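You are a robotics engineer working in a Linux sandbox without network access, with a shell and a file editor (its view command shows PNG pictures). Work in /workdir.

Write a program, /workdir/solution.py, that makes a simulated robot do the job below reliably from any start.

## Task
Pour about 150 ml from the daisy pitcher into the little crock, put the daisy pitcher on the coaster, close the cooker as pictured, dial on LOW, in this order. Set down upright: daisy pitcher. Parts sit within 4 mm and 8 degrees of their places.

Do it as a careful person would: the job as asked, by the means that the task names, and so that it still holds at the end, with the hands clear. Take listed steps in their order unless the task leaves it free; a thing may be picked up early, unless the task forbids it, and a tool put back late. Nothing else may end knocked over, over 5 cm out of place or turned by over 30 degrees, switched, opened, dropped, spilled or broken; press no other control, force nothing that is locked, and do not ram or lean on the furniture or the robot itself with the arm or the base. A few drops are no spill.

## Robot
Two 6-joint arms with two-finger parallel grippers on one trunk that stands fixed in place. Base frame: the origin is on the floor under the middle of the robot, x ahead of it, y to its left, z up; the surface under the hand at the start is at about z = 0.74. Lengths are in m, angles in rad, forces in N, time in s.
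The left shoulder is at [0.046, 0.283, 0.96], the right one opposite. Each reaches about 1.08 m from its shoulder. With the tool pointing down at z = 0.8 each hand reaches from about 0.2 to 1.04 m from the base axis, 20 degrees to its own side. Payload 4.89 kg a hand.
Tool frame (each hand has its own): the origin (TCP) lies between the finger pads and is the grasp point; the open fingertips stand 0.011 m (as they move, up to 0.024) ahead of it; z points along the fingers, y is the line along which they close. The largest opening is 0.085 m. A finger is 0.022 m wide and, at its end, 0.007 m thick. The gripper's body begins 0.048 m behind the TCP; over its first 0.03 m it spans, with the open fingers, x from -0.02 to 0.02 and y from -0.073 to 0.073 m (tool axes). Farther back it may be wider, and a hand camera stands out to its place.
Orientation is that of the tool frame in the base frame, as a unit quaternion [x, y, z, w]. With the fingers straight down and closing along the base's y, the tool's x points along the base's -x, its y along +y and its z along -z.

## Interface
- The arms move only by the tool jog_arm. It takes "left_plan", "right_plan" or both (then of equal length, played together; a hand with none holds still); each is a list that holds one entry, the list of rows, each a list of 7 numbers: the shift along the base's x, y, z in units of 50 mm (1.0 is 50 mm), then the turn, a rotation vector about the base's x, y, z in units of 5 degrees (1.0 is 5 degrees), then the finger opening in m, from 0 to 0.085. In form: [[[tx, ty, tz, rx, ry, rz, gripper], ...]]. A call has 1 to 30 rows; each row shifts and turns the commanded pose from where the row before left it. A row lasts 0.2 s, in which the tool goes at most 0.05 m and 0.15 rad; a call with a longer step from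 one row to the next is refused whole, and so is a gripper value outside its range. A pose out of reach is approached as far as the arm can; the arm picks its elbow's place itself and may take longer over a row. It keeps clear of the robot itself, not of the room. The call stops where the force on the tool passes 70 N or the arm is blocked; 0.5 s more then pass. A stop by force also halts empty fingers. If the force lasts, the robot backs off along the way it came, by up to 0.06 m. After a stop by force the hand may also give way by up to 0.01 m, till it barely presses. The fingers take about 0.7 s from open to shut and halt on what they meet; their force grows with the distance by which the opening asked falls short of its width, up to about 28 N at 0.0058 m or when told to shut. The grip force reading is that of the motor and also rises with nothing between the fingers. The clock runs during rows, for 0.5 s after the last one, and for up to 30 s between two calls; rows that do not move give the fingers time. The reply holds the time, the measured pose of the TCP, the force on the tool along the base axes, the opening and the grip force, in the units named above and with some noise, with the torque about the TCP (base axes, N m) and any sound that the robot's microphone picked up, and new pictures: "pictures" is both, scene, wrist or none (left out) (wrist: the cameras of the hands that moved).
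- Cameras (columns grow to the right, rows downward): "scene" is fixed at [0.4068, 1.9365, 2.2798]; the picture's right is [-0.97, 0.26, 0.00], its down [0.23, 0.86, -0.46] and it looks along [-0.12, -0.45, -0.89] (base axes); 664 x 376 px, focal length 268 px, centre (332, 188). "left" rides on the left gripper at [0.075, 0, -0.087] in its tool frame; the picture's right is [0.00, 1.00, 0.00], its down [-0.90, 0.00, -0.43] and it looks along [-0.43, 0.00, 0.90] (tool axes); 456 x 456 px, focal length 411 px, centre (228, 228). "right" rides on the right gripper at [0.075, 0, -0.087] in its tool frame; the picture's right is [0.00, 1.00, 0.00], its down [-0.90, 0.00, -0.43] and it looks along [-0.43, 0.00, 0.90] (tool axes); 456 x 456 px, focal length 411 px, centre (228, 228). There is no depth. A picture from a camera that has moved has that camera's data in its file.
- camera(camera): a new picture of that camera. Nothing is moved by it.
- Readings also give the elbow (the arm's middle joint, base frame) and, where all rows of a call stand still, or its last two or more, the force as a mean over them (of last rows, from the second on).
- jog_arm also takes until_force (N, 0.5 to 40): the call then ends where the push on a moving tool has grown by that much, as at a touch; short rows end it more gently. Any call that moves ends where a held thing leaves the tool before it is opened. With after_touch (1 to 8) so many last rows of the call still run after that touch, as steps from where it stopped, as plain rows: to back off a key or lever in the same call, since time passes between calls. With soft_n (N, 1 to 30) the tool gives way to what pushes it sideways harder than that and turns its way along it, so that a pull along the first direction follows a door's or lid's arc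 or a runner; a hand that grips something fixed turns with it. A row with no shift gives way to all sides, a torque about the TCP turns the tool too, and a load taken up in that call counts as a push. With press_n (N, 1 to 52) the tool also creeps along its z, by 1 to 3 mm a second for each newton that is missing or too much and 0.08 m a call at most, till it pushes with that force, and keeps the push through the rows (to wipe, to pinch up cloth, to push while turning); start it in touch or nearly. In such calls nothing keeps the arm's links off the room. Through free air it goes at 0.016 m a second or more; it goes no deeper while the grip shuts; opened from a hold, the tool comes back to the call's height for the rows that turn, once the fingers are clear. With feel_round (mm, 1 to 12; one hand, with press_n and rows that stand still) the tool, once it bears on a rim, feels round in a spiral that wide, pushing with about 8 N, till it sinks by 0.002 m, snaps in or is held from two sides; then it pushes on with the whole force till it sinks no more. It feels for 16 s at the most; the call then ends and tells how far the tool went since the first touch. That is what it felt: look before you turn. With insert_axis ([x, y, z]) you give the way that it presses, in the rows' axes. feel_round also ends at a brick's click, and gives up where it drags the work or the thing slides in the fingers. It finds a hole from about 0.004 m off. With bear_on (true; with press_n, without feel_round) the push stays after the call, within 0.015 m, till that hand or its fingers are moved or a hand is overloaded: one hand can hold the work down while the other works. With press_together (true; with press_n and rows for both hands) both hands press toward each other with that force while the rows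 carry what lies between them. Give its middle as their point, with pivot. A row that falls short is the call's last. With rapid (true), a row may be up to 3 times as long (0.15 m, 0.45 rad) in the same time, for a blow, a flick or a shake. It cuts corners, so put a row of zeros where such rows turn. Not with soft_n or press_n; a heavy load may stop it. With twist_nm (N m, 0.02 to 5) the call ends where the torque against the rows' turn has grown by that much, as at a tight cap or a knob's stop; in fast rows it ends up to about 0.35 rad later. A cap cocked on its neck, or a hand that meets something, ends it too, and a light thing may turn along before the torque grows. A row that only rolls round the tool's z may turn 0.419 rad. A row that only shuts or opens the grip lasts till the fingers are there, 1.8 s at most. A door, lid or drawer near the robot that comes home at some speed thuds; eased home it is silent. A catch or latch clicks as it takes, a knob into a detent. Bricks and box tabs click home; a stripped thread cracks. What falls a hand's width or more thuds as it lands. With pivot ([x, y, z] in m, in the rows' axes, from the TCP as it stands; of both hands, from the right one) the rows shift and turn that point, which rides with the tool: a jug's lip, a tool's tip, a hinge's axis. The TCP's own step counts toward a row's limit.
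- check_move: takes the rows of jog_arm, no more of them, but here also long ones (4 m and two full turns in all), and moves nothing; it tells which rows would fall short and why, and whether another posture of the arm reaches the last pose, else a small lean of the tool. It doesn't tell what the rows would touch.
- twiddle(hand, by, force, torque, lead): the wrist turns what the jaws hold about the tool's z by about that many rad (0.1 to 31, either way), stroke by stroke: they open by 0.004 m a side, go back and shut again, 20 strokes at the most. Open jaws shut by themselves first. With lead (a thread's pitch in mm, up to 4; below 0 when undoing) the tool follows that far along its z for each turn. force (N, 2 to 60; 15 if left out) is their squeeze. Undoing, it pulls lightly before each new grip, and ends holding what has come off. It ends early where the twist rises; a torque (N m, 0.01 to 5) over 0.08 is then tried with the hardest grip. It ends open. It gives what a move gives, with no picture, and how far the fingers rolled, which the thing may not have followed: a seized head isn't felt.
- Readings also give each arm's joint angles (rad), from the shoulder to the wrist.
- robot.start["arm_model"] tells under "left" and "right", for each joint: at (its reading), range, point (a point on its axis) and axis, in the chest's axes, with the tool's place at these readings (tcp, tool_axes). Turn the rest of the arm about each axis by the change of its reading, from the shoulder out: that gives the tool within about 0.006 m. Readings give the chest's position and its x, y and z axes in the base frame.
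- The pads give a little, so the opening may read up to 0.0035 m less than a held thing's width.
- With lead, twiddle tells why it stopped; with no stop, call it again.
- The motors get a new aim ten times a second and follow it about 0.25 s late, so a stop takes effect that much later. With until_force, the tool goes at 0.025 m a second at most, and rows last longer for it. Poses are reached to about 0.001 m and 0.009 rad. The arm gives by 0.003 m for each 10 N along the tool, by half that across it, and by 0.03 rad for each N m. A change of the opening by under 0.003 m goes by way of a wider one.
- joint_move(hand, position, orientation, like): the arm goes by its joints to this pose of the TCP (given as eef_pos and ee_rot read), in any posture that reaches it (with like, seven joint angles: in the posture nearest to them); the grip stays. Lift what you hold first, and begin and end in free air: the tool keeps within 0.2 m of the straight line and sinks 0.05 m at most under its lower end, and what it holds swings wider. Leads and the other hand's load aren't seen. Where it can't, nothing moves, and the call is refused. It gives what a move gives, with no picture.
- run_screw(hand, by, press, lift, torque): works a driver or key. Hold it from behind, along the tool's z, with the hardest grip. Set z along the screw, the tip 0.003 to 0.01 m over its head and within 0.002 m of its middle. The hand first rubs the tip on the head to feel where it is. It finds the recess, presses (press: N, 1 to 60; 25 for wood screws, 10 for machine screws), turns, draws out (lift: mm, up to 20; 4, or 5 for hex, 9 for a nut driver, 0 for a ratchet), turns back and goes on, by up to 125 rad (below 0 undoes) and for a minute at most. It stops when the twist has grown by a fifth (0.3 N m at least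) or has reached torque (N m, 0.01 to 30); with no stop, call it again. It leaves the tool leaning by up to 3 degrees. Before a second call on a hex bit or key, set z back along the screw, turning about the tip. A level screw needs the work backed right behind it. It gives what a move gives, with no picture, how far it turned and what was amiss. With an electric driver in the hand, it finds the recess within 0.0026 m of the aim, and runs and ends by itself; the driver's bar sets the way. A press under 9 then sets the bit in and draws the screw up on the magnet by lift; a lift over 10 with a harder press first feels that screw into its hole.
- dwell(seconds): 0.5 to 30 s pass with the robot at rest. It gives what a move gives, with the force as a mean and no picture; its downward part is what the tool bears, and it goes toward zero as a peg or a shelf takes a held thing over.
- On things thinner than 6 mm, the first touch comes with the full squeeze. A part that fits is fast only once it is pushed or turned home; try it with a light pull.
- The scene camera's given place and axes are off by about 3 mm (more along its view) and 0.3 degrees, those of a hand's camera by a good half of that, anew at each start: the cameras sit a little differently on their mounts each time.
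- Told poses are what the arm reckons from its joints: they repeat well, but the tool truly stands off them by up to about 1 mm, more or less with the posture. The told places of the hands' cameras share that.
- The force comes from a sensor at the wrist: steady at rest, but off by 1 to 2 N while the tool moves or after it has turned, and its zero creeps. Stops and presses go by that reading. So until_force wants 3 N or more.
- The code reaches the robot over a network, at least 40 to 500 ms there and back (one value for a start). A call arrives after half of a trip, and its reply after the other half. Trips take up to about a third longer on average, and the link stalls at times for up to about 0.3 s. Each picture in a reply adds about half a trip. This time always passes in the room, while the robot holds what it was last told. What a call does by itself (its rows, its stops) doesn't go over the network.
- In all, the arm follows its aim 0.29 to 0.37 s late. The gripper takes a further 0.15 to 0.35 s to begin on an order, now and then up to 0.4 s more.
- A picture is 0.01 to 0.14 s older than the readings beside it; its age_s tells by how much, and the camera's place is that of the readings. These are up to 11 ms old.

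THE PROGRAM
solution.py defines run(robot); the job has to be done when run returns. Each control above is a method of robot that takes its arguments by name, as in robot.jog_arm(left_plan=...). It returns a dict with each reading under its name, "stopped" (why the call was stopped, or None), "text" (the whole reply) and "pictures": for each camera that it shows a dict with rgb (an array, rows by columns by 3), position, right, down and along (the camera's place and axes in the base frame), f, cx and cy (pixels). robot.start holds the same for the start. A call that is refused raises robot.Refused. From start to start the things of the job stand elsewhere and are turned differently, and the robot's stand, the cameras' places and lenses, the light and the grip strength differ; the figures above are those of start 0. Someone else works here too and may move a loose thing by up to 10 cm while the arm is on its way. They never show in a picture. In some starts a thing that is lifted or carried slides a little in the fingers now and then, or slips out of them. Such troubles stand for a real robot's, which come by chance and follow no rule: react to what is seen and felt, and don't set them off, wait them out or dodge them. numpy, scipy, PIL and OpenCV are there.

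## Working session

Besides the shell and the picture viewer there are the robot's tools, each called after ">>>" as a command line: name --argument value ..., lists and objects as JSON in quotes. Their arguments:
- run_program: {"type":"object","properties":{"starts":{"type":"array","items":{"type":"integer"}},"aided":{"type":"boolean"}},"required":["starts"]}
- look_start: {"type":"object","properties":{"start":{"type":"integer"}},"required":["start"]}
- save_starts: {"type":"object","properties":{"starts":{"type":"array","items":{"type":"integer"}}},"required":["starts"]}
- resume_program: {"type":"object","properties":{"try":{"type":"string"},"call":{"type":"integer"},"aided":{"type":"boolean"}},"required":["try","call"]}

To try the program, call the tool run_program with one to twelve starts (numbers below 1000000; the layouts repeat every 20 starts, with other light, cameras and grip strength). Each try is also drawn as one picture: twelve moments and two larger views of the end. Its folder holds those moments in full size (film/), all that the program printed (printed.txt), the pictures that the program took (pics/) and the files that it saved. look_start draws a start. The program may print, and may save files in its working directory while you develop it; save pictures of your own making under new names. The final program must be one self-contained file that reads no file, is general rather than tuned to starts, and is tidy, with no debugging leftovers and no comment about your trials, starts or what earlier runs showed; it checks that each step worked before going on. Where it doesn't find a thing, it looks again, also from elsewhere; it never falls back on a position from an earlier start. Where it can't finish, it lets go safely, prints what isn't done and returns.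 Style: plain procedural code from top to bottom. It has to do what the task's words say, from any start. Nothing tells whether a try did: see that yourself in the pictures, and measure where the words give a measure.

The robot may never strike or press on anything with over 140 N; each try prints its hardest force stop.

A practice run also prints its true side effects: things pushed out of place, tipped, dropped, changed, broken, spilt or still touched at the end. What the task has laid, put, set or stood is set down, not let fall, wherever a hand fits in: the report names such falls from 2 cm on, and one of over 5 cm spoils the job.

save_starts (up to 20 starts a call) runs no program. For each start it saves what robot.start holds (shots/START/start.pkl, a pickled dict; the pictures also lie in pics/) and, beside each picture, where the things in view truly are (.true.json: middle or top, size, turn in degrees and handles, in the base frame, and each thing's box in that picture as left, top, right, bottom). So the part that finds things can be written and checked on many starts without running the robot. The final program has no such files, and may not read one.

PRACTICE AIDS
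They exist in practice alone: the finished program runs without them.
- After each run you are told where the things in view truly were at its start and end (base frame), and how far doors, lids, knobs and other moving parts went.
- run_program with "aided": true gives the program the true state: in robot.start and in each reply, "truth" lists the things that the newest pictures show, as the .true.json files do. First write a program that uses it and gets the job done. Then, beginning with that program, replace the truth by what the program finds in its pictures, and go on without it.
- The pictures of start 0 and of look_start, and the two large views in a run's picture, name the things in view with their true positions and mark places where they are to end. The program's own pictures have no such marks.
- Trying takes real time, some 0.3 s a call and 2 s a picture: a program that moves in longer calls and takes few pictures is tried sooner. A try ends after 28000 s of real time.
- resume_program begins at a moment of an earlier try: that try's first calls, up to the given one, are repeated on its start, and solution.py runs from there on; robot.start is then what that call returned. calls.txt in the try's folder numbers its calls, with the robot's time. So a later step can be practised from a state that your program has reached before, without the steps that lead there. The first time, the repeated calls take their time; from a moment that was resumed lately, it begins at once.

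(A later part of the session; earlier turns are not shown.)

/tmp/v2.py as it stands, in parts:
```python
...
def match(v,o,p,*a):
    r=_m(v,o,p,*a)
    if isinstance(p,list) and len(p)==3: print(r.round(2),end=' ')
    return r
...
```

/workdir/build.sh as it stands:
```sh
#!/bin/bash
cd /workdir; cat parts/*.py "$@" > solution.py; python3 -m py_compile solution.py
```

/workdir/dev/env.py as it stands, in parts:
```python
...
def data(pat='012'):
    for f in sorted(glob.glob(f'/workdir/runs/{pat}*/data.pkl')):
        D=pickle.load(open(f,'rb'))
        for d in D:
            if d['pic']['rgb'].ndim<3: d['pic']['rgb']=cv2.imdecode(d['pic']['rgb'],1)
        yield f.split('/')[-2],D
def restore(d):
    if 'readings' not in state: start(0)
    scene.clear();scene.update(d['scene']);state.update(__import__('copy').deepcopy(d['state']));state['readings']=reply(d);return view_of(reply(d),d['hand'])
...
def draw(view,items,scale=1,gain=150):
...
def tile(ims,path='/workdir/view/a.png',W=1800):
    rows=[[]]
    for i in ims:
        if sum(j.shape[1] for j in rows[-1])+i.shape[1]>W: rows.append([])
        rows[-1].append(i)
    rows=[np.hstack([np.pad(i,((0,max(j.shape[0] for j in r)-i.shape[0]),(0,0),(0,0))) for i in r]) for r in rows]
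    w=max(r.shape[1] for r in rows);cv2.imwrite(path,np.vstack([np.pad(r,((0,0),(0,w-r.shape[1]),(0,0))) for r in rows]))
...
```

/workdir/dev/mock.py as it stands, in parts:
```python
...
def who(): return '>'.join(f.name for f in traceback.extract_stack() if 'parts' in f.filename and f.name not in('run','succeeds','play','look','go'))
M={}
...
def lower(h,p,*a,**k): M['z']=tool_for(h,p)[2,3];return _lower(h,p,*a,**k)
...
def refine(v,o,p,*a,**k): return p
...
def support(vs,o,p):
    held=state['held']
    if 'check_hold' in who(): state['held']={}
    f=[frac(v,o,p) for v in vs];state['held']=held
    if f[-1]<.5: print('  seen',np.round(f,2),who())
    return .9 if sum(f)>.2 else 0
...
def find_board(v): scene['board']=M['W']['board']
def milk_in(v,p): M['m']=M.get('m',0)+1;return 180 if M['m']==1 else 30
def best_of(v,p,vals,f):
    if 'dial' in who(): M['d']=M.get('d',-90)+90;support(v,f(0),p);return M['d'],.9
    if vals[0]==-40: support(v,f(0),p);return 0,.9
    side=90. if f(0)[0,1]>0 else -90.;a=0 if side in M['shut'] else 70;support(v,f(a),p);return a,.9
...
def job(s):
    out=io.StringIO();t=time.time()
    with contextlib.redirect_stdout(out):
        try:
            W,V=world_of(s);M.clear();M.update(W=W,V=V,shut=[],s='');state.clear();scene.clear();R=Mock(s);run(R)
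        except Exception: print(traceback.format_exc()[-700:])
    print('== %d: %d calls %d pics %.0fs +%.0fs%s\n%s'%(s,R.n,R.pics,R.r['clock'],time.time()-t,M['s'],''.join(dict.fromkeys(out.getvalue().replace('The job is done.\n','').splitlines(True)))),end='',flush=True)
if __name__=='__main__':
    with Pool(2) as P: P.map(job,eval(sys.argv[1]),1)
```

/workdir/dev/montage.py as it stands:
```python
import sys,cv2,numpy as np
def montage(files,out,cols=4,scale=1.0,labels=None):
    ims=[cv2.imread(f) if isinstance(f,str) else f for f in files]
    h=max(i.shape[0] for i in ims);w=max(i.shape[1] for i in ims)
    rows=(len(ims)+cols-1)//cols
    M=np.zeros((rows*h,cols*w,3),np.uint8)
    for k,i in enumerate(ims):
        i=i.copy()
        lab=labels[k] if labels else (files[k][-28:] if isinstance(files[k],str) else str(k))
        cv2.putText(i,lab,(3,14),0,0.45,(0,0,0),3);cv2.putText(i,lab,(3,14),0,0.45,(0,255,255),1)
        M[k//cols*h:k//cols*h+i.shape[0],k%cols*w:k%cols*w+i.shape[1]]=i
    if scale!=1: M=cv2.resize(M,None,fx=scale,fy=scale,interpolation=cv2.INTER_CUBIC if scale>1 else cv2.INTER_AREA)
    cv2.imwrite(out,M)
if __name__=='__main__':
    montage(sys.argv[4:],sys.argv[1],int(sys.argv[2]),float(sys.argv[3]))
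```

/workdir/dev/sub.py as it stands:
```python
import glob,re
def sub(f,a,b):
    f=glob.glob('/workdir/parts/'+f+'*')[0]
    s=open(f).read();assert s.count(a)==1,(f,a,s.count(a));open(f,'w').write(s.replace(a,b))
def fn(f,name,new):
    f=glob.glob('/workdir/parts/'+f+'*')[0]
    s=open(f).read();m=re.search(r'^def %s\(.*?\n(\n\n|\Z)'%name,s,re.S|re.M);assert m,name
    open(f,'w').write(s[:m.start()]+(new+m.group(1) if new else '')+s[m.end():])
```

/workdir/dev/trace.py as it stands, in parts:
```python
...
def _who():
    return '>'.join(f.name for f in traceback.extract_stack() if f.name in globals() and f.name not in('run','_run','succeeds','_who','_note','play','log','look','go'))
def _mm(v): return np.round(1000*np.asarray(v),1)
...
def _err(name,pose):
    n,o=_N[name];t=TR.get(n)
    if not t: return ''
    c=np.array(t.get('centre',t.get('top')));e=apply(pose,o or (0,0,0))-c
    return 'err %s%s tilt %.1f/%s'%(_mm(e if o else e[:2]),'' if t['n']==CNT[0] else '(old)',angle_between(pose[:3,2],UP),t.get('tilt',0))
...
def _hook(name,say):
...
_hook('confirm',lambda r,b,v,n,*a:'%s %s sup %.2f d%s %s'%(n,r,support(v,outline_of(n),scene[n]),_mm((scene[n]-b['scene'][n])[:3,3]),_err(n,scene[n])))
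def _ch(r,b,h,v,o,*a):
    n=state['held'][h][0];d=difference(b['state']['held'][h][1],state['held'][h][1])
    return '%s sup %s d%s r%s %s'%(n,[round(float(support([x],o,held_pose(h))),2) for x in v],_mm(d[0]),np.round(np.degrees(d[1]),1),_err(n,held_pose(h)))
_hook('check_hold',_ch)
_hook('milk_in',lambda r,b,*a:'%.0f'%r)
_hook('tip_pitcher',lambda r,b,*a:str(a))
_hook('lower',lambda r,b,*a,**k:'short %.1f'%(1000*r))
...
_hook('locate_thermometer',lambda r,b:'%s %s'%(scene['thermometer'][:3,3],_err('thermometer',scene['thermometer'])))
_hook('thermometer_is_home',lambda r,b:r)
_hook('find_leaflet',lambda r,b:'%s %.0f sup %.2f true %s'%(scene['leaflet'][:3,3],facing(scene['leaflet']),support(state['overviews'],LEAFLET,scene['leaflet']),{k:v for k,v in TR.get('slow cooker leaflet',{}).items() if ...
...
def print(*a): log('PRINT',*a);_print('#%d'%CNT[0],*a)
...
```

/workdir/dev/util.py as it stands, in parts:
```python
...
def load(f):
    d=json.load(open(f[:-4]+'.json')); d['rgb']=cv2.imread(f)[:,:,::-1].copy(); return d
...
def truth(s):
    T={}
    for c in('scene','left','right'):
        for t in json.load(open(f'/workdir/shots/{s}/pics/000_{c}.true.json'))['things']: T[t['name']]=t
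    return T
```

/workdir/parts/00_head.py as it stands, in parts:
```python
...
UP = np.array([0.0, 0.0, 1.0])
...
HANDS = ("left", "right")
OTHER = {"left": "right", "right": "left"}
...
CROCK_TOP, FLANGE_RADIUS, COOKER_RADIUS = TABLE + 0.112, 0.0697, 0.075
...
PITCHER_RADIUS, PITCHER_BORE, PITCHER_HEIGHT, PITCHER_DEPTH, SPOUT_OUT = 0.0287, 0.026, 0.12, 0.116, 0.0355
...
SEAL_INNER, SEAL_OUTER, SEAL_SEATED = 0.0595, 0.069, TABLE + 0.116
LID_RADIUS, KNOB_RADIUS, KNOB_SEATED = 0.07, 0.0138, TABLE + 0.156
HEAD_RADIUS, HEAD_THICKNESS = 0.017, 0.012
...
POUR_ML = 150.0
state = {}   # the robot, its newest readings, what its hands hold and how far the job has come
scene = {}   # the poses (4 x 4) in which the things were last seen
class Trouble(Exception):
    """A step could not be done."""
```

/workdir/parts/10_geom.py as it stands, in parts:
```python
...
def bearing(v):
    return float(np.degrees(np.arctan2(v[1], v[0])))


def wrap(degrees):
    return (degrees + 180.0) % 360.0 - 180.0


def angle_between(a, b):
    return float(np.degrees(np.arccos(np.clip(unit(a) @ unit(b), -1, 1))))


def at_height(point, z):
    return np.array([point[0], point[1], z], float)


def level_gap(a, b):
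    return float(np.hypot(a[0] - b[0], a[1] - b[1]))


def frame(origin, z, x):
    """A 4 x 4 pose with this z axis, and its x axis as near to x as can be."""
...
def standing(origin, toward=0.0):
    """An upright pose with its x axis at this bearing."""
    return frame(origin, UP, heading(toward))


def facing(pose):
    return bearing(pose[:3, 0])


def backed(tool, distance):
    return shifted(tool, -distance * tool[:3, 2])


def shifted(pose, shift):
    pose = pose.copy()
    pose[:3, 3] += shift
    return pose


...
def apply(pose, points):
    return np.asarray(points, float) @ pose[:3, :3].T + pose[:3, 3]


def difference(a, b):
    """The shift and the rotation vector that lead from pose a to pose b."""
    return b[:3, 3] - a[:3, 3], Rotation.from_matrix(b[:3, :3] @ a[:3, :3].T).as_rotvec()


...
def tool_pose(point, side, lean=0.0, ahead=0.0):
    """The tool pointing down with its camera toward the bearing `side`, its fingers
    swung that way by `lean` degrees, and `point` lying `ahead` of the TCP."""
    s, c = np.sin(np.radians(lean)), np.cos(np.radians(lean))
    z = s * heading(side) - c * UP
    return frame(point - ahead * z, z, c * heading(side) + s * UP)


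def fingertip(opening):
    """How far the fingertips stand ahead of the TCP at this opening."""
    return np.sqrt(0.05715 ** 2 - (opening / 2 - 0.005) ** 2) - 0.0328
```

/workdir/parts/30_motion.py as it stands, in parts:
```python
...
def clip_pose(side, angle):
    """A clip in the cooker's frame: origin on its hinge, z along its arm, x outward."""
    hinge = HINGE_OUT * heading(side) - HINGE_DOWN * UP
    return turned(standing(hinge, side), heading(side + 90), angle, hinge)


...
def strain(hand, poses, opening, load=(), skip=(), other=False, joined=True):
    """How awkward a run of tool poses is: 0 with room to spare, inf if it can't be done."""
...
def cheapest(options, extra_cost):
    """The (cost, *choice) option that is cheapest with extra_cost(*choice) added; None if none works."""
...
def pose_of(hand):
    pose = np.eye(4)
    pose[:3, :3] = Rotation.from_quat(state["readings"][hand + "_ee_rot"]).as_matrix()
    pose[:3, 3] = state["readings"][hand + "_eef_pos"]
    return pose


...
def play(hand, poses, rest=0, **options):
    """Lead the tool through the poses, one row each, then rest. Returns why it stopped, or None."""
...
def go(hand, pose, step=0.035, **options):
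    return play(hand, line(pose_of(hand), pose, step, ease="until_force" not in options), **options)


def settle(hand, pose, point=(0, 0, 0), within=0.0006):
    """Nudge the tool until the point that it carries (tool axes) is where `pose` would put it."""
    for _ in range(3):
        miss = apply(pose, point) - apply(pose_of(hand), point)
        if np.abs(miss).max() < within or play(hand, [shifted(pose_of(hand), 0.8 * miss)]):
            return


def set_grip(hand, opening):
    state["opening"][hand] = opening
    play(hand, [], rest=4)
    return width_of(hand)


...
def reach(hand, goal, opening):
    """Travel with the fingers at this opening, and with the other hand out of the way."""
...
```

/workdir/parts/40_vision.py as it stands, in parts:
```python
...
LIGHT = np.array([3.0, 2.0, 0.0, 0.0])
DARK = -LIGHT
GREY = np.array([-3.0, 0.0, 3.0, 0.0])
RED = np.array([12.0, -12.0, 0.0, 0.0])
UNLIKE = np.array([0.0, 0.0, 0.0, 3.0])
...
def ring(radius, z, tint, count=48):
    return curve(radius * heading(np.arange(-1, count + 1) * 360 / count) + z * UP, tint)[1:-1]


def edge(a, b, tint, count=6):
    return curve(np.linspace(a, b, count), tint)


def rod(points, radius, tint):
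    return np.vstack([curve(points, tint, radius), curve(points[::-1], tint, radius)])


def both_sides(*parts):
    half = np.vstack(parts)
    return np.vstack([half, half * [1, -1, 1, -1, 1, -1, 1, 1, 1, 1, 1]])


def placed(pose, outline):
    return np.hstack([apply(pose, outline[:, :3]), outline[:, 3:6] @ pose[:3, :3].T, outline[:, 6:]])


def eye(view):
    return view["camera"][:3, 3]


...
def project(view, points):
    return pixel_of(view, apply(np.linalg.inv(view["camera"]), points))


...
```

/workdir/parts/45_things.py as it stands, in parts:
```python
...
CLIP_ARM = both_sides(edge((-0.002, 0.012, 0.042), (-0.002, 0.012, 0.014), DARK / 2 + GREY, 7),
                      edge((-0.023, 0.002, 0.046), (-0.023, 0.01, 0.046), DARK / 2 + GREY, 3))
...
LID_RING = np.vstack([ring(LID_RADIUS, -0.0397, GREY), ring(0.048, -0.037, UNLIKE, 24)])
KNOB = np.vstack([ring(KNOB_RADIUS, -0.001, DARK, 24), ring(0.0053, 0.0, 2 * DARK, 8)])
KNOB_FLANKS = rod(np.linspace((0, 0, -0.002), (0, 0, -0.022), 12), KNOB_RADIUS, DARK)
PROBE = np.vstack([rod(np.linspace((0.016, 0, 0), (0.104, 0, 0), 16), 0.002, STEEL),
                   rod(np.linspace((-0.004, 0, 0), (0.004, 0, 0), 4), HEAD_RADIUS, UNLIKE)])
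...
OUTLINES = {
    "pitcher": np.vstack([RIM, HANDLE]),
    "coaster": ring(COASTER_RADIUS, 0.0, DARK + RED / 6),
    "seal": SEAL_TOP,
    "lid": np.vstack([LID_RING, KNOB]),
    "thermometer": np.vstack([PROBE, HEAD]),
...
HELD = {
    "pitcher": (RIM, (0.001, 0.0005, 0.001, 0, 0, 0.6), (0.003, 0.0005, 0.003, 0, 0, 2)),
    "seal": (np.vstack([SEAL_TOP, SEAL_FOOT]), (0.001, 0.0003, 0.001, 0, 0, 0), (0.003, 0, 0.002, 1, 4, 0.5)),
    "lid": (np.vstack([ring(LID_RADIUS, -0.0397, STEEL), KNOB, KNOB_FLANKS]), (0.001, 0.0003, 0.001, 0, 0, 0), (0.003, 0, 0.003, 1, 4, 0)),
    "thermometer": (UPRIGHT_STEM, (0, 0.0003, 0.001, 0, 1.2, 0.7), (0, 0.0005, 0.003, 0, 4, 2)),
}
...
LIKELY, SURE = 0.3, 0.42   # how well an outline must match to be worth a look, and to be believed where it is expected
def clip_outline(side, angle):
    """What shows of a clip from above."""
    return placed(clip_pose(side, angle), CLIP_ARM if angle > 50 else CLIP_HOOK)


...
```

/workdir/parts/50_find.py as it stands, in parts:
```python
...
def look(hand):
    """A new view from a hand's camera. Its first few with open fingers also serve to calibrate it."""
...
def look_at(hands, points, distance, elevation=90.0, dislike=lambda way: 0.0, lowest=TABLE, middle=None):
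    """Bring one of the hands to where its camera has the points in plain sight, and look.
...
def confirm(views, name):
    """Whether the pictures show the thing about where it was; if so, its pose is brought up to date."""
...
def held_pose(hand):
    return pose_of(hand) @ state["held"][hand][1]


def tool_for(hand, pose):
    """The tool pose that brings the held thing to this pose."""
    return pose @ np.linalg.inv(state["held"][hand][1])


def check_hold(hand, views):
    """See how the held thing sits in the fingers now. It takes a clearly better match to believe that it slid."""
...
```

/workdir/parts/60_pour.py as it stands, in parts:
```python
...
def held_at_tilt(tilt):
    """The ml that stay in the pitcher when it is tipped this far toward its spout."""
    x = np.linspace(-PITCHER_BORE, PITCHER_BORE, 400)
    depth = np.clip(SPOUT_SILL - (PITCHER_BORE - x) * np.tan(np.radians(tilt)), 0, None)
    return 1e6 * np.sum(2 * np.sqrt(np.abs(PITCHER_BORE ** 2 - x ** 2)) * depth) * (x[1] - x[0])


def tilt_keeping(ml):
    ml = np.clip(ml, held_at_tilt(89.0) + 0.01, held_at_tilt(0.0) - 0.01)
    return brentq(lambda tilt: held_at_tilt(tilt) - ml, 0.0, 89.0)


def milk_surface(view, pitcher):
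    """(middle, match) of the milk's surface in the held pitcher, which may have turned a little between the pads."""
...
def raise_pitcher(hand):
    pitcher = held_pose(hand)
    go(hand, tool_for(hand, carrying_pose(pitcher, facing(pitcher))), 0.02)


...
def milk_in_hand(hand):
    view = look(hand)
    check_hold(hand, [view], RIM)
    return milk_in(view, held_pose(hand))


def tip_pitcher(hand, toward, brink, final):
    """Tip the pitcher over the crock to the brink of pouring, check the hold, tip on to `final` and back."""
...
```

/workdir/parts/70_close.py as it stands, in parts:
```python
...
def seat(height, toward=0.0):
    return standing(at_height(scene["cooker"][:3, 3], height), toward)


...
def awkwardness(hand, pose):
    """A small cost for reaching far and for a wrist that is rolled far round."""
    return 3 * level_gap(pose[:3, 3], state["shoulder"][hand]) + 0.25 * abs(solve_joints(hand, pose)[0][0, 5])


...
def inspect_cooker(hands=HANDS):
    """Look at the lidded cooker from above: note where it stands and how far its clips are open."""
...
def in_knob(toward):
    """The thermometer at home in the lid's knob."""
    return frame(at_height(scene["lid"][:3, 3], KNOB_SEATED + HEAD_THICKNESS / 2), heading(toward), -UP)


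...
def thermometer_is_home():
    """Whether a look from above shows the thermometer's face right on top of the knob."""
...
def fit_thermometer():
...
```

View /workdir/view/a.png

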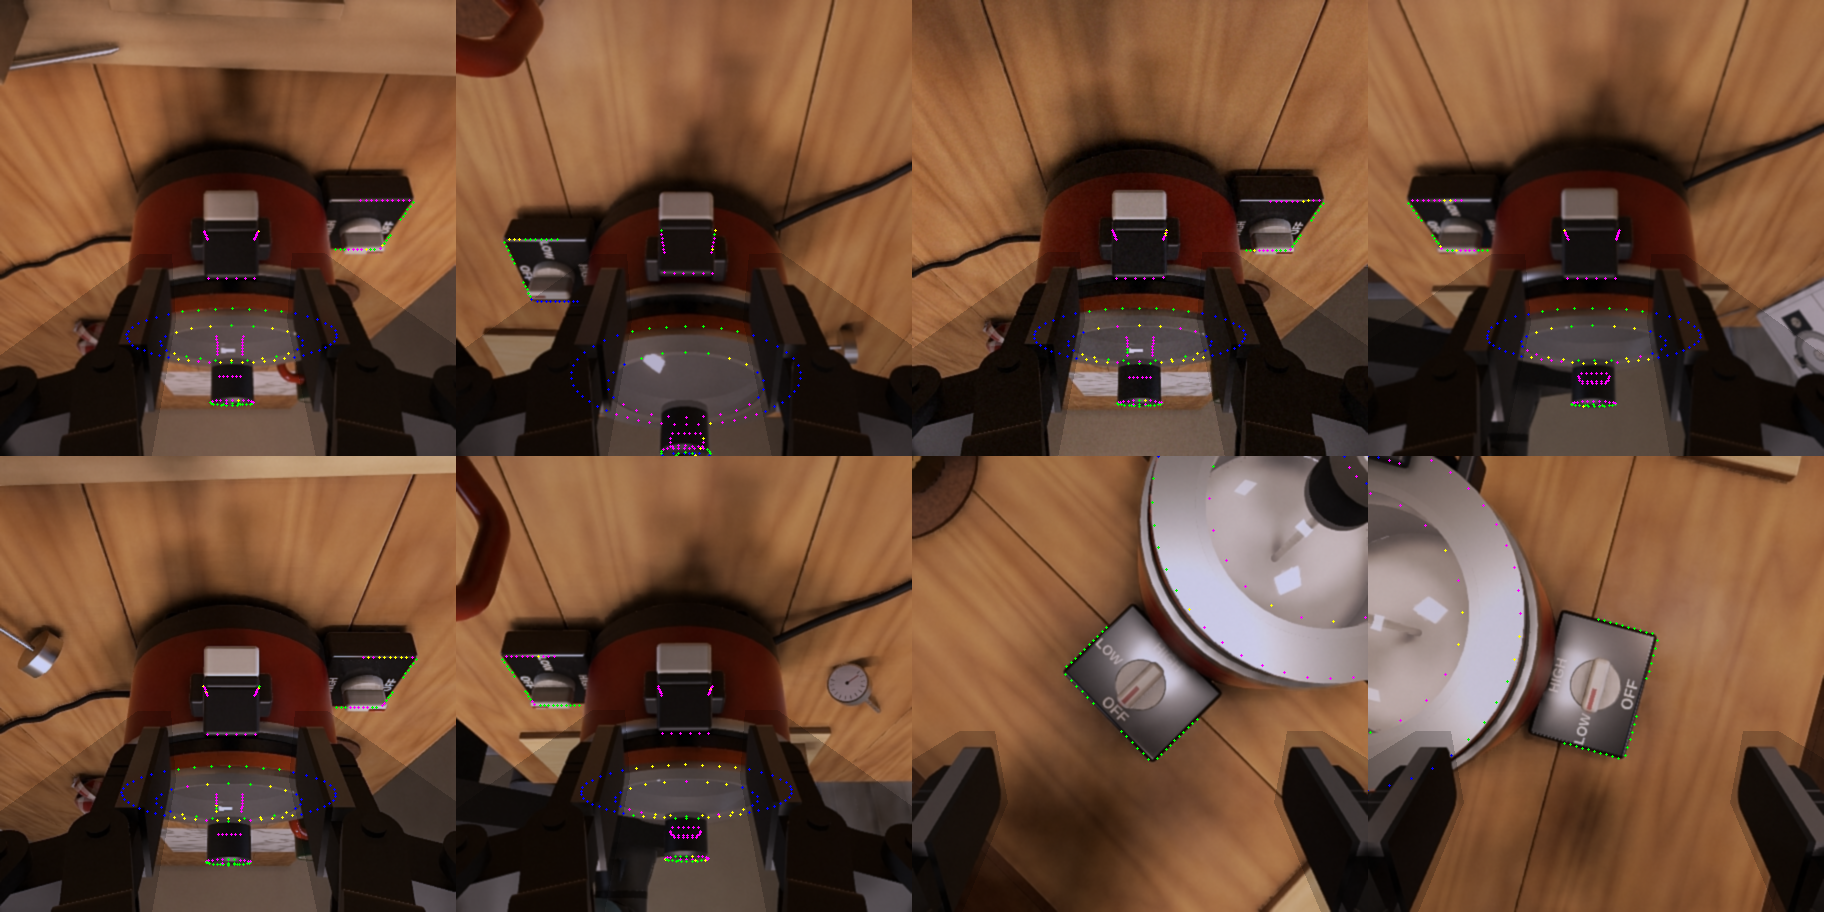

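```bash
cd /workdir && export OMP_NUM_THREADS=1 OPENBLAS_NUM_THREADS=1 && cat > /tmp/e.py <<'E'
import sys,re;sys.path.insert(0,'/workdir/dev')
from sub import sub,fn
sub('45','RIM = np.vstack','''CLIP_TAB = both_sides(edge((0.014, 0.011, 0.046), (0.003, 0.011, 0.046), LIGHT + GREY, 5),
                      edge((0.015, 0.002, 0.045), (0.015, 0.009, 0.045), LIGHT + GREY, 4),
                      edge((0.0015, 0.009, 0.046), (0.0015, 0.002, 0.046), LIGHT + GREY, 4))
RIM = np.vstack''')
sub('45','BOARD = np.vstack','''FACE = np.vstack([ring(HEAD_RADIUS, 0.0, LIGHT, 24),
                  rod(np.linspace((0, 0, -0.002), (0, 0, -0.01), 6), HEAD_RADIUS, UNLIKE)])
BOARD = np.vstack''')
sub('60','''    check_hold(hand, [look(hand)], RIM)
    lower(hand, pose)''','''    inspect_pitcher(hand)
    lower(hand, pose)''')
fn('60','milk_in_hand','')
sub('60','def pouring_pose','''def inspect_pitcher(hand):
    """See how the upright pitcher sits in the fingers. Returns the ml in it, or None if they can't be seen."""
    view = look(hand)
    check_hold(hand, [view])
    pitcher = held_pose(hand)
    if level_gap(eye(view), pitcher[:3, 3]) > PITCHER_BORE + 0.02:
        return None
    middle, merit = milk_surface(view, pitcher)
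    if merit < 0.6:
        return None
    axis = pitcher[:3, 3] - middle
    if angle_between(axis, pitcher[:3, 2]) > 1.8:
        state["held"][hand] = "pitcher", np.linalg.inv(pose_of(hand)) @ frame(pitcher[:3, 3], axis, pitcher[:3, 0])
    return 1e6 * np.pi * PITCHER_BORE ** 2 * (PITCHER_DEPTH - np.linalg.norm(axis))


def pouring_pose''')
fn('60','tip_pitcher','''def tip_pitcher(hand, toward, brink, final):
    """Tip the pitcher over the crock to the brink of pouring, slowly on to `final`, and back. Returns the ml left."""
    def swing(tilts, rest=0):
        play(hand, [tool_for(hand, pouring_pose(toward, tilt)) for tilt in tilts], rest)

    go(hand, tool_for(hand, pouring_pose(toward, 0)))
    swing(np.linspace(0, brink, int(brink / 4) + 2)[1:])
    swing(np.linspace(brink, final, int((final - brink) / 2) + 2)[1:], rest=14)
    tipped = pose_of(hand)
    swing(np.linspace(final, 0, 16)[1:], rest=6)
    seen = inspect_pitcher(hand) or 0.0
    reached = angle_between((tipped @ state["held"][hand][1])[:3, 2], UP)
    return max(seen, held_at_tilt(min(reached, 89.0)))
''')
sub('60','''    milk = milk_in_hand(hand)
    keep = max(state.setdefault("milk at first", milk) - POUR_ML, 0.0)
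    tilt = tilt_keeping(keep + 2)
    for _ in range(4):
        if milk < keep + 10:
            raise_pitcher(hand)
            return
        tip_pitcher(hand, toward, max(tilt_keeping(milk) - 15, 10.0), min(tilt, 92.0))
        milk = milk_in_hand(hand)
        tilt += tilt_keeping(keep) - tilt_keeping(milk)
    raise Trouble("too little milk came out")
''','''    milk = inspect_pitcher(hand)
    if milk is None:
        raise Trouble("the level in the pitcher can't be seen")
    keep = max(state.setdefault("milk at first", milk) - POUR_ML, 0.0)
    for farther in (0.0, 0.0, 1.5, 3.0):
        if milk > keep + 9:
            milk = tip_pitcher(hand, toward, max(tilt_keeping(milk) - 12, 10.0), tilt_keeping(keep + 1) + farther)
    raise_pitcher(hand)
    if milk > keep + 15:
        raise Trouble("too little milk came out")
    print(f"Poured about {state['milk at first'] - milk:.0f} ml.")
''')
sub('60','abs(lean - 28) / 8','abs(lean - 30) / 8')
sub('60','(20, 28, 36)','(24, 30, 36)')
sub('60','''scene["coaster"][:3, 3]) < 0.015''','''scene["coaster"][:3, 3]) < 0.01''')
sub('60','''scene["coaster"][:3, 3]) > 0.015''','''scene["coaster"][:3, 3]) > 0.01''')
sub('70','[look(hand), aside], OUTLINES[name])','[look(hand), aside])')
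sub('70','''    support([look(hand)], clip_outline(side, state["clips"][side]), scene["cooker"])
''','''    view, clip = look(hand), scene["cooker"] @ clip_pose(side, state["clips"][side])
    if max(support([view], part, refine([view], part, clip, (0.001, 0.001, 0, 0, 0, 0))) for part in (CLIP_TAB, CLIP_ARM)) < SURE:
        raise Trouble("a clip is no longer where it was")
''')
sub('70','''    scene["seal"] = seat(SEAL_SEATED)
''','''    scene["seal"] = seat(SEAL_SEATED)
    if knob_is_covered():
        scene["thermometer"] = in_knob(0.0)
''')
sub('45','def outline_of(name):\n','''def knob_is_covered():
    return "thermometer" in scene and scene["thermometer"][2, 3] > KNOB_SEATED


def outline_of(name):
    if name == "lid" and knob_is_covered():
        return LID_RING
''')
sub('45','''"lid": [LID_RING, KNOB]}.get(name, [outline_of(name)])
    merits = [match(views, part, pose)[0] for part in parts]''','''
             "lid": [LID_RING] if knob_is_covered() else [LID_RING, KNOB]}
    merits = [match(views, part, pose)[0] for part in parts.get(name, [outline_of(name)])]''')
sub('45','HEAD[9:]], \n','HEAD[9:]],\n')
fn('70','thermometer_is_home','''def thermometer_is_home():
    """Whether a slanted look, which is free of the lamp's glare, shows the thermometer's head right on the knob."""
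    home = standing(at_height(scene["lid"][:3, 3], KNOB_SEATED + HEAD_THICKNESS))
    for elevation in (42.0, 66.0):
        view = look_at(HANDS, apply(home, FACE[:24:3, :3]) + 0.004 * UP, 0.22, elevation)
        pose = refine([view], FACE, home, (0.0015, 0.0015, 0, 0, 0, 0))
        if support([view], FACE, pose) > SURE and level_gap(pose[:3, 3], home[:3, 3]) < 0.005:
            return True
    return False


def aim_at_knob(hand):
    """Let the other hand look along the pads at the stem and the knob, which the holding hand's camera can't see."""
    knob, sideways = scene["lid"][:3, 3], pose_of(hand)[:3, 1]
    aside = look_at([OTHER[hand]], knob + 0.035 * UP, 0.26, 35.0, lambda way: 10 * (1 - abs(way @ sideways)))
    lid = refine([aside], KNOB_FLANKS, scene["lid"], (0, 0.002, 0, 0, 0, 0), standing(knob, bearing(eye(aside) - knob)))
    if not confirm([aside], "lid") or level_gap(scene["lid"][:3, 3], knob) > 0.005:
        raise Trouble("the lid is no longer where it was")
    scene["lid"] = lid
    check_hold(hand, [look(hand), aside])
''')
sub('70','''    if "thermometer" in scene and scene["thermometer"][2, 3] > CROCK_TOP and thermometer_is_home():
        return
''','''    if state["attempt"]:
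        inspect_cooker()
    if knob_is_covered() and thermometer_is_home():
        return
''')
sub('70','''        sideways = pose_of(hand)[:3, 1]
        aside = look_at([OTHER[hand]], scene["lid"][:3, 3] + 0.035 * UP, 0.26, 35.0, lambda way: 10 * (1 - abs(way @ sideways)))
        if not confirm([aside], "lid"):
            raise Trouble("the lid is no longer where it was")
        check_hold(hand, [look(hand), aside], PROBE)
''','''        aim_at_knob(hand)
''')
sub('90','''        try:
            if attempt:''','''        state["attempt"] = attempt
        try:
            if attempt:''')
E
python3 /tmp/e.py && python3 - <<'E'
s=open('/workdir/dev/trace.py').read()
s=s.replace("def _ch(r,b,h,v,o,*a):\n    n=state['held'][h][0];","def _ch(r,b,h,v):\n    n=state['held'][h][0];o=HELD[n][0];")
s=s.replace("_hook('milk_in',lambda r,b,*a:'%.0f'%r)","_hook('inspect_pitcher',lambda r,b,h:'%s ml %s'%(r and round(r),_err('pitcher',held_pose(h))))\n_hook('milk_surface',lambda r,b,v,p:'%.2f off %.1f'%(r[1],angle_between(p[:3,3]-r[0],p[:3,2])))\n_hook('support',lambda r,b,*a:'%s %.2f'%(sys._getframe(2).f_code.co_name,r) if _who().endswith(('shut_clip','is_home','look_at_dial')) else None)")
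s=s.replace("lambda r,b,*a:str(a)","lambda r,b,h,*a:'%s -> %.0f'%(np.round(a,1),r)")
open('/workdir/dev/trace.py','w').write(s)
s=open('/workdir/dev/mock.py').read()
s=s.replace("def milk_in(v,p): M['m']=M.get('m',0)+1;return 180 if M['m']==1 else 30","def milk_surface(v,p): M['m']=M.get('m') or 'tip_' in who();return apply(p,[0,0,-.102 if M['m'] else -.031]),.9")
open('/workdir/dev/mock.py','w').write(s)
E
cat > /tmp/v.py <<'E'
exec(open('/workdir/dev/env.py').read())
ims=[]
for n,D in data('015'):
    home=None
    for i,d in enumerate(D):
        if d['label'].endswith('shut_clip'):
            v=restore(d);side=max(state['clips'],key=state['clips'].get);clip=scene['cooker']@clip_pose(side,70)
            print([[round(float(support([v],p,refine([v],p,shifted(clip,s),(.001,.001,0,0,0,0)))),2) for p in(CLIP_TAB,CLIP_ARM)] for s in([0,0,0],[.006,0,0],[0,.006,0],[.03,.02,0])])
        if 'is_home' in d['label']: home=standing(at_height(d['scene']['lid'][:3,3],KNOB_SEATED+HEAD_THICKNESS))
        if home is not None:
            v=restore(d);el=90-angle_between(eye(v)-home[:3,3],UP);p=refine([v],FACE,home,(.0015,.0015,0,0,0,0));m=support([v],FACE,p)
            if m and len(ims)<12:
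                print(n[-2:],round(el),round(m,2),(1000*(p-home)[:2,3]).round(1),end='; ');x,y=np.clip(project(v,home[:3,3])*3-120,0,1368-240).astype(int);ims.append(draw(v,[(FACE,p)],3)[y:y+240,x:x+240])
tile(ims,W=1500)
E
python3 /tmp/v.py; echo; python3 dev/mock.py "range(20)"
```

```text
[[0.97, 0.12], [0.83, 0.22], [0.93, 0.21], [0.3, 0.31]]
[[0.95, 0.34], [0.98, 0.17], [0.98, 0.37], [0.05, 0.11]]
60 90 0.59 [-2.5 -1.1]; 60 89 0.58 [-2.6 -0.9]; 60 88 0.6 [-2.  -1.1]; 60 90 0.39 [-3.1 -1.5]; 60 72 0.94 [-2.2 -1.4]; 60 61 0.98 [-2.7 -1.5]; 60 90 0.52 [-4.3  0.2]; 60 72 0.95 [-3.2  0.2]; 60 61 0.98 [-2.8 -1.8]; 60 90 0.55 [-4.3 -0.7]; 60 72 0.95 [-3.5 -0.1]; 60 61 0.97 [-2.6 -1.1]; [[0.99, 0.22], [0.75, 0.19], [0.98, 0.24], [0.28, 0.32]]
[[0.94, 0.19], [0.97, 0.23], [0.94, 0.2], [0.02, 0.05]]
[[0.99, 0.22], [0.76, 0.26], [0.98, 0.23], [0.26, 0.33]]
[[0.94, 0.23], [0.94, 0.23], [0.94, 0.23], [0.02, 0.05]]

== 1: 164 calls 40 pics 439s +12s pitc:l36 seal:r1 lid:r0 ther:r30
Poured about 149 ml.
== 0: 183 calls 43 pics 490s +20s pitc:r10 pitc:l30 seal:r0 lid:l0 ther:r25
Poured about 149 ml.
== 2: 170 calls 40 pics 449s +16s pitc:l30 seal:l0 lid:l0 ther:l25
Poured about 149 ml.
== 3: 159 calls 40 pics 417s +13s pitc:l24 seal:r0 lid:r0 ther:r20
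Poured about 149 ml.
  seen [0.88 0.45] fit_lid>fit_part>lay_on_crock>check_hold
== 4: 155 calls 40 pics 398s +13s pitc:l30 seal:r0 lid:r0 ther:l30
Poured about 149 ml.
  seen [0.88 0.48] fit_lid>fit_part>lay_on_crock>check_hold
== 5: 162 calls 40 pics 445s +14s pitc:l30 seal:r1 lid:r9 ther:r5
Poured about 149 ml.
== 6: 202 calls 46 pics 532s +20s pitc:l0 pitc:l30 seal:r1 lid:l0 ther:r41 ther:r0
Poured about 149 ml.
== 7: 163 calls 40 pics 435s +16s pitc:l24 seal:r0 lid:l0 ther:r30
Poured about 149 ml.
== 8: 157 calls 40 pics 418s +13s pitc:l24 seal:r0 lid:r0 ther:l30
Poured about 149 ml.
== 9: 164 calls 40 pics 437s +15s pitc:l30 seal:r0 lid:l0 ther:r30
Poured about 149 ml.
== 11: 155 calls 40 pics 400s +13s pitc:l30 seal:r0 lid:r0 ther:r5
Poured about 149 ml.
== 10: 188 calls 43 pics 511s +17s pitc:l20 pitc:r36 seal:r1 lid:r0 ther:r25
Poured about 149 ml.
== 13: 160 calls 40 pics 421s +12s pitc:l24 seal:r0 lid:r0 ther:r30
Poured about 149 ml.
== 12: 170 calls 40 pics 459s +14s pitc:l30 seal:r0 lid:r0 ther:r15
Poured about 149 ml.
== 14: 158 calls 40 pics 423s +16s pitc:l30 seal:r0 lid:l0 ther:r25
Poured about 149 ml.
== 15: 194 calls 43 pics 525s +16s pitc:r50 pitc:l30 seal:r1 lid:r0 ther:r10
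Poured about 149 ml.
  seen [0.88 0.44] fit_lid>fit_part>lay_on_crock>check_hold
== 16: 159 calls 40 pics 417s +12s pitc:l30 seal:r0 lid:r0 ther:r30
Poured about 149 ml.
== 17: 176 calls 43 pics 437s +15s pitc:l30 seal:r0 lid:r0 ther:r41 ther:r10
Poured about 149 ml.
== 18: 179 calls 43 pics 475s +17s pitc:l0 pitc:r30 seal:r0 lid:r0 ther:r20
Poured about 149 ml.
== 19: 159 calls 40 pics 423s +14s pitc:l30 seal:r0 lid:r0 ther:r30
Poured about 149 ml.
```

View /workdir/view/a.png

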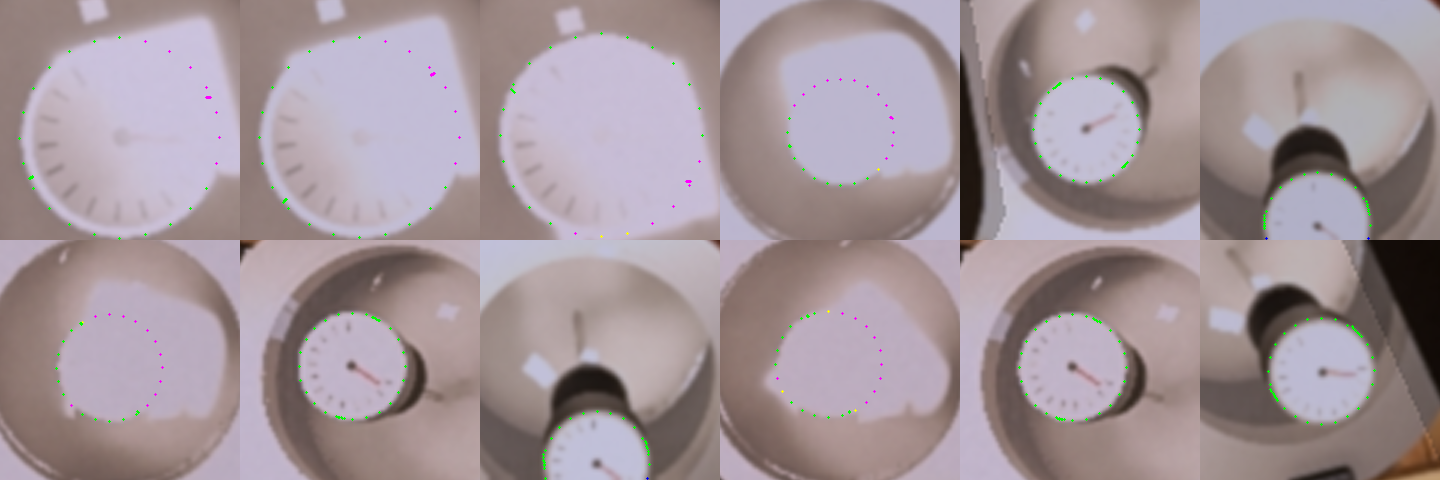

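```bash
cd /workdir && export OMP_NUM_THREADS=1 OPENBLAS_NUM_THREADS=1 && cat > /tmp/v.py <<'E'
exec(open('/workdir/dev/env.py').read())
c=[]
T=util.truth(3);T.update(util.truth(103));L=np.array(T['slow cooker leaflet']['centre'])
for f in glob.glob('/workdir/runs/00[2-5]*/pics/*.png'):
    if 'scene' in f: continue
    try: p=util.load(f)
    except Exception: continue
    d=L-p['position']
    if angle_between(d,p['along'])<50: c.append((np.linalg.norm(d),f))
c.sort();print(c[:6])
tile([cv2.imread(f) for _,f in c[:6]],W=1400)
E
python3 /tmp/v.py
```

```text
[(np.float64(0.2723023319767937), '/workdir/runs/002_start3/pics/007_right.png'), (np.float64(0.2723245306614885), '/workdir/runs/002_start3/pics/010_right.png'), (np.float64(0.2937215347910329), '/workdir/runs/002_start3/pics/014_right.png'), (np.float64(0.3047790511173628), '/workdir/runs/002_start3/pics/012_right.png'), (np.float64(0.3643100053525843), '/workdir/runs/002_start3/pics/037_right.png'), (np.float64(0.4500518525681235), '/workdir/runs/002_start3/pics/005_right.png')]
```

View /workdir/view/a.png

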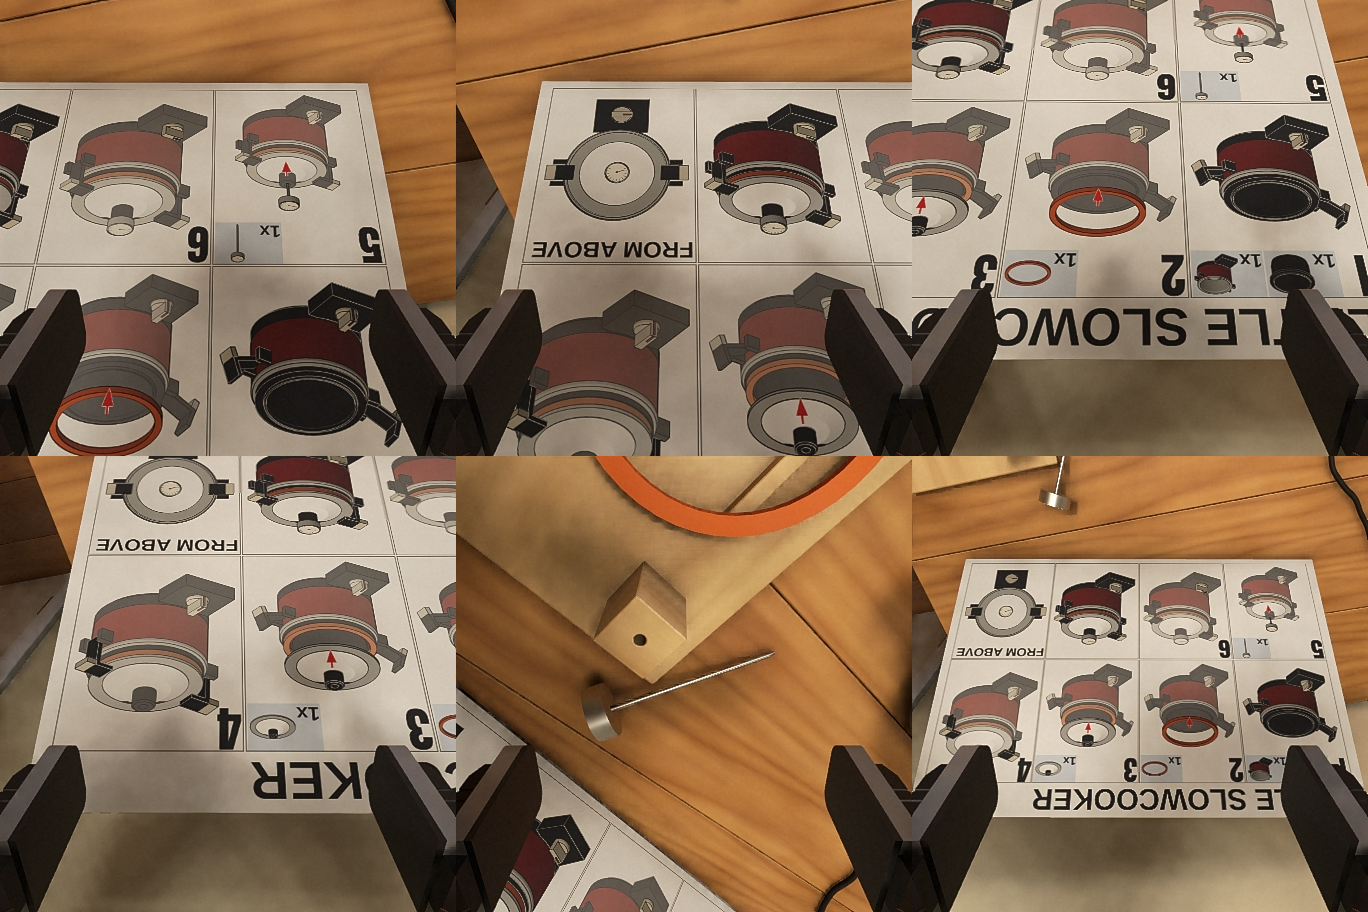

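```bash
cd /workdir && export OMP_NUM_THREADS=1 OPENBLAS_NUM_THREADS=1 && cat > /tmp/v.py <<'E'
exec(open('/workdir/dev/env.py').read())
NEEDLE=rod(np.linspace((0.003,0,0),(0.011,0,0),9),.0006,RED+DARK/2)
for n,D in data('015'):
    home=None;k=0
    for i,d in enumerate(D):
        if 'is_home' in d['label']: home=standing(at_height(d['scene']['lid'][:3,3],KNOB_SEATED+HEAD_THICKNESS))
        if home is not None:
            v=restore(d);el=90-angle_between(eye(v)-home[:3,3],UP);p=refine([v],FACE,home,(.0015,.0015,0,0,0,0));m=support([v],FACE,p)
            if m>.5 and k<10:
                k+=1;a,q=best_of([v],p,np.arange(-180.,180,1),lambda a:placed(standing(np.zeros(3),a),NEEDLE))
                print(n[-2:],'el',round(el),'d %.2f'%np.linalg.norm(eye(v)-home[:3,3]),round(m,2),'needle',wrap(a-d['truth']['dial thermometer']['yaw']+90),round(q,2))
E
python3 /tmp/v.py
```

```text
60 el 90 d 0.21 0.59 needle -68.0 0.33
60 el 89 d 0.21 0.58 needle 160.0 0.08
60 el 88 d 0.21 0.6 needle 142.0 0.07
60 el 72 d 0.42 0.94 needle -69.0 0.66
60 el 61 d 0.45 0.98 needle -58.0 0.49
60 el 90 d 0.39 0.52 needle -53.0 0.06
60 el 72 d 0.42 0.95 needle -70.0 0.76
60 el 61 d 0.45 0.98 needle -65.0 0.77
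60 el 90 d 0.39 0.55 needle -4.0 0.07
60 el 72 d 0.42 0.95 needle -69.0 0.75
61 el 89 d 0.21 0.6 needle -68.0 0.41
61 el 89 d 0.21 0.6 needle -69.0 0.41
61 el 87 d 0.20 0.58 needle -71.0 0.28
61 el 64 d 0.43 0.98 needle -72.0 0.77
61 el 57 d 0.47 0.99 needle 166.0 0.29
61 el 64 d 0.44 0.98 needle -73.0 0.63
61 el 57 d 0.47 0.99 needle 167.0 0.15
61 el 64 d 0.44 0.98 needle -72.0 0.79
61 el 57 d 0.47 0.99 needle 176.0 0.12
61 el 64 d 0.44 0.98 needle -72.0 0.76
65 el 90 d 0.21 0.77 needle -70.0 0.48
```

```bash
cd /workdir && export OMP_NUM_THREADS=1 OPENBLAS_NUM_THREADS=1 && cat > /tmp/e.py <<'E'
import sys,re;sys.path.insert(0,'/workdir/dev')
from sub import sub,fn
sub('00','PROBE_TIP = np.array([0.111, 0.0, 0.0])\n','PROBE_TIP = np.array([0.111, 0.0, 0.0])\nNEEDLE_PICTURED = -70.0   # the bearing of the thermometer\'s needle in the leaflet, from the dial\'s side\n')
sub('45','BOARD = np.vstack','NEEDLE = rod(np.linspace((0.003, 0, 0), (0.011, 0, 0), 9), 0.0006, RED + DARK / 2)\nBOARD = np.vstack')
sub('70','''    view, clip = look(hand), scene["cooker"] @ clip_pose(side, state["clips"][side])
    if max(support([view], part, refine([view], part, clip, (0.001, 0.001, 0, 0, 0, 0))) for part in (CLIP_TAB, CLIP_ARM)) < SURE:
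''','''    view, clip = look(hand), scene["cooker"] @ clip_pose(side, state["clips"][side])
    if all(seen_near(view, part, clip) is None for part in (CLIP_TAB, CLIP_ARM)):
''')
sub('40','def view_of(','''def seen_near(view, outline, pose):
    """The pose, shifted a little along its x and y, at which the picture shows the outline; None if it doesn't."""
    seen = refine([view], outline, pose, (0.0015, 0.0015, 0, 0, 0, 0))
    return seen if support([view], outline, seen) > SURE and np.linalg.norm(difference(pose, seen)[0]) < 0.005 else None


def view_of(''')
fn('70','thermometer_is_home','''def thermometer_is_home():
    """Whether a slanted look, which is free of the lamp's glare, shows the thermometer's head right on the knob."""
    points = apply(face_on_knob(), FACE[:24:3, :3]) + 0.004 * UP
    return any(read_face(look_at(HANDS, points, 0.22, elevation)) for elevation in (54.0, 42.0, 66.0))
''')
sub('70','def thermometer_is_home','''def face_on_knob():
    return standing(at_height(scene["lid"][:3, 3], KNOB_SEATED + HEAD_THICKNESS))


def read_face(view):
    """Whether the view shows the thermometer's face over the knob; if so, its pose is noted, x along the needle."""
    face = seen_near(view, FACE, face_on_knob())
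    if face is None:
        return False
    needle, merit = best_of([view], face, np.arange(0.0, 360.0), lambda turn: placed(standing(np.zeros(3), turn), NEEDLE))
    state["face"] = standing(face[:3, 3], needle)
    return merit > LIKELY


def thermometer_is_home''')
sub('70','def dial_angle','''def needle_turn():
    return wrap(facing(scene["cooker"]) + NEEDLE_PICTURED - facing(state["face"]))


def twist_poses(side, turn):
    """Tool poses that turn the thermometer's head from above."""
    middle = state["face"][:3, 3]
    return [tool_pose(middle, side + part, 0.0, fingertip(2 * HEAD_RADIUS) - 0.009)
            for part in np.linspace(0, turn, int(abs(turn) / 8) + 2)]


def twist_thermometer():
    """Turn the thermometer in its hole until it faces the way that the leaflet shows."""
    def cost(hand, side):
        poses = twist_poses(side, planned)
        return strain(hand, [backed(poses[0], 0.05), *poses, backed(poses[-1], 0.05)], 0.05, skip=("knob", "thermometer"))

    if state["attempt"]:
        fit_thermometer()
    for _ in range(3):
        planned = needle_turn()
        if abs(planned) < 4:
            return
        choice = cheapest([(awkwardness(hand, twist_poses(side + planned / 2, 0)[0]), hand, side)
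                           for hand, side in itertools.product(HANDS, np.arange(0.0, 360.0, 20.0))], cost)
        if choice is None:
            raise Trouble("the thermometer's head can't be reached")
        hand, side = choice
        reach(hand, backed(twist_poses(side, 0)[0], 0.05), 0.05)
        if not read_face(look(hand)):
            raise Trouble("the thermometer is no longer where it was")
        poses = twist_poses(side, planned + wrap(needle_turn() - planned))
        go(hand, poses[0])
        settle(hand, poses[0])
        set_grip(hand, 2 * HEAD_RADIUS - 0.003)
        play(hand, poses[1:])
        set_grip(hand, 0.05)
        go(hand, backed(poses[-1], 0.05))
        if not (read_face(look(hand)) or thermometer_is_home()):
            raise Trouble("the thermometer isn't in the knob")


def dial_angle''')
sub('90','''         ("turn the dial''','''         ("turn the thermometer as pictured", twist_thermometer),
         ("turn the dial''')
E
python3 /tmp/e.py && python3 - <<'E'
s=open('/workdir/dev/trace.py').read()
s=s.replace("_who().endswith(('shut_clip','is_home','look_at_dial'))","_who().endswith(('seen_near','look_at_dial'))")
s=s.replace("_hook('thermometer_is_home',lambda r,b:r)","_hook('read_face',lambda r,b,v:'%s turn %.0f off %s'%(r,needle_turn(),_mm((state['face']-scene['cooker'])[:2,3])))")
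open('/workdir/dev/trace.py','w').write(s)
s=open('/workdir/dev/mock.py').read()
s=s.replace("    if vals[0]==-40:","    if 'read_face' in who(): M['f']=M.get('f',0)+1;return facing(scene['cooker'])-70+(170*(-1)**M['n'] if M['f']<3 else 0),.9\n    if vals[0]==-40:").replace("M.update(W=W,","M.update(n=s,W=W,").replace(".replace('The job is done.\\n','')",".replace('The job is done.\\n','').replace('Poured about 149 ml.\\n','')")
open('/workdir/dev/mock.py','w').write(s)
E
python3 dev/mock.py "range(0,20,3)"; ./build.sh dev/trace.py
```

```text
== 3: 167 calls 42 pics 431s +14s pitc:l24 seal:r0 lid:r0 ther:r20
  seen [0.88 0.45] fit_lid>fit_part>lay_on_crock>check_hold
== 0: 192 calls 45 pics 515s +22s pitc:r10 pitc:l30 seal:r0 lid:l0 ther:r25
== 6: 214 calls 48 pics 566s +21s pitc:l0 pitc:l30 seal:r1 lid:l0 ther:r41 ther:r0
== 9: 173 calls 42 pics 453s +15s pitc:l30 seal:r0 lid:l0 ther:r30
== 12: 181 calls 42 pics 491s +14s pitc:l30 seal:r0 lid:r0 ther:r15
== 15: 207 calls 45 pics 564s +15s pitc:r50 pitc:l30 seal:r1 lid:r0 ther:r10
  seen [0.88 0.44] fit_lid>fit_part>lay_on_crock>check_hold
== 18: 189 calls 45 pics 502s +16s pitc:l0 pitc:r30 seal:r0 lid:r0 ther:r20
```

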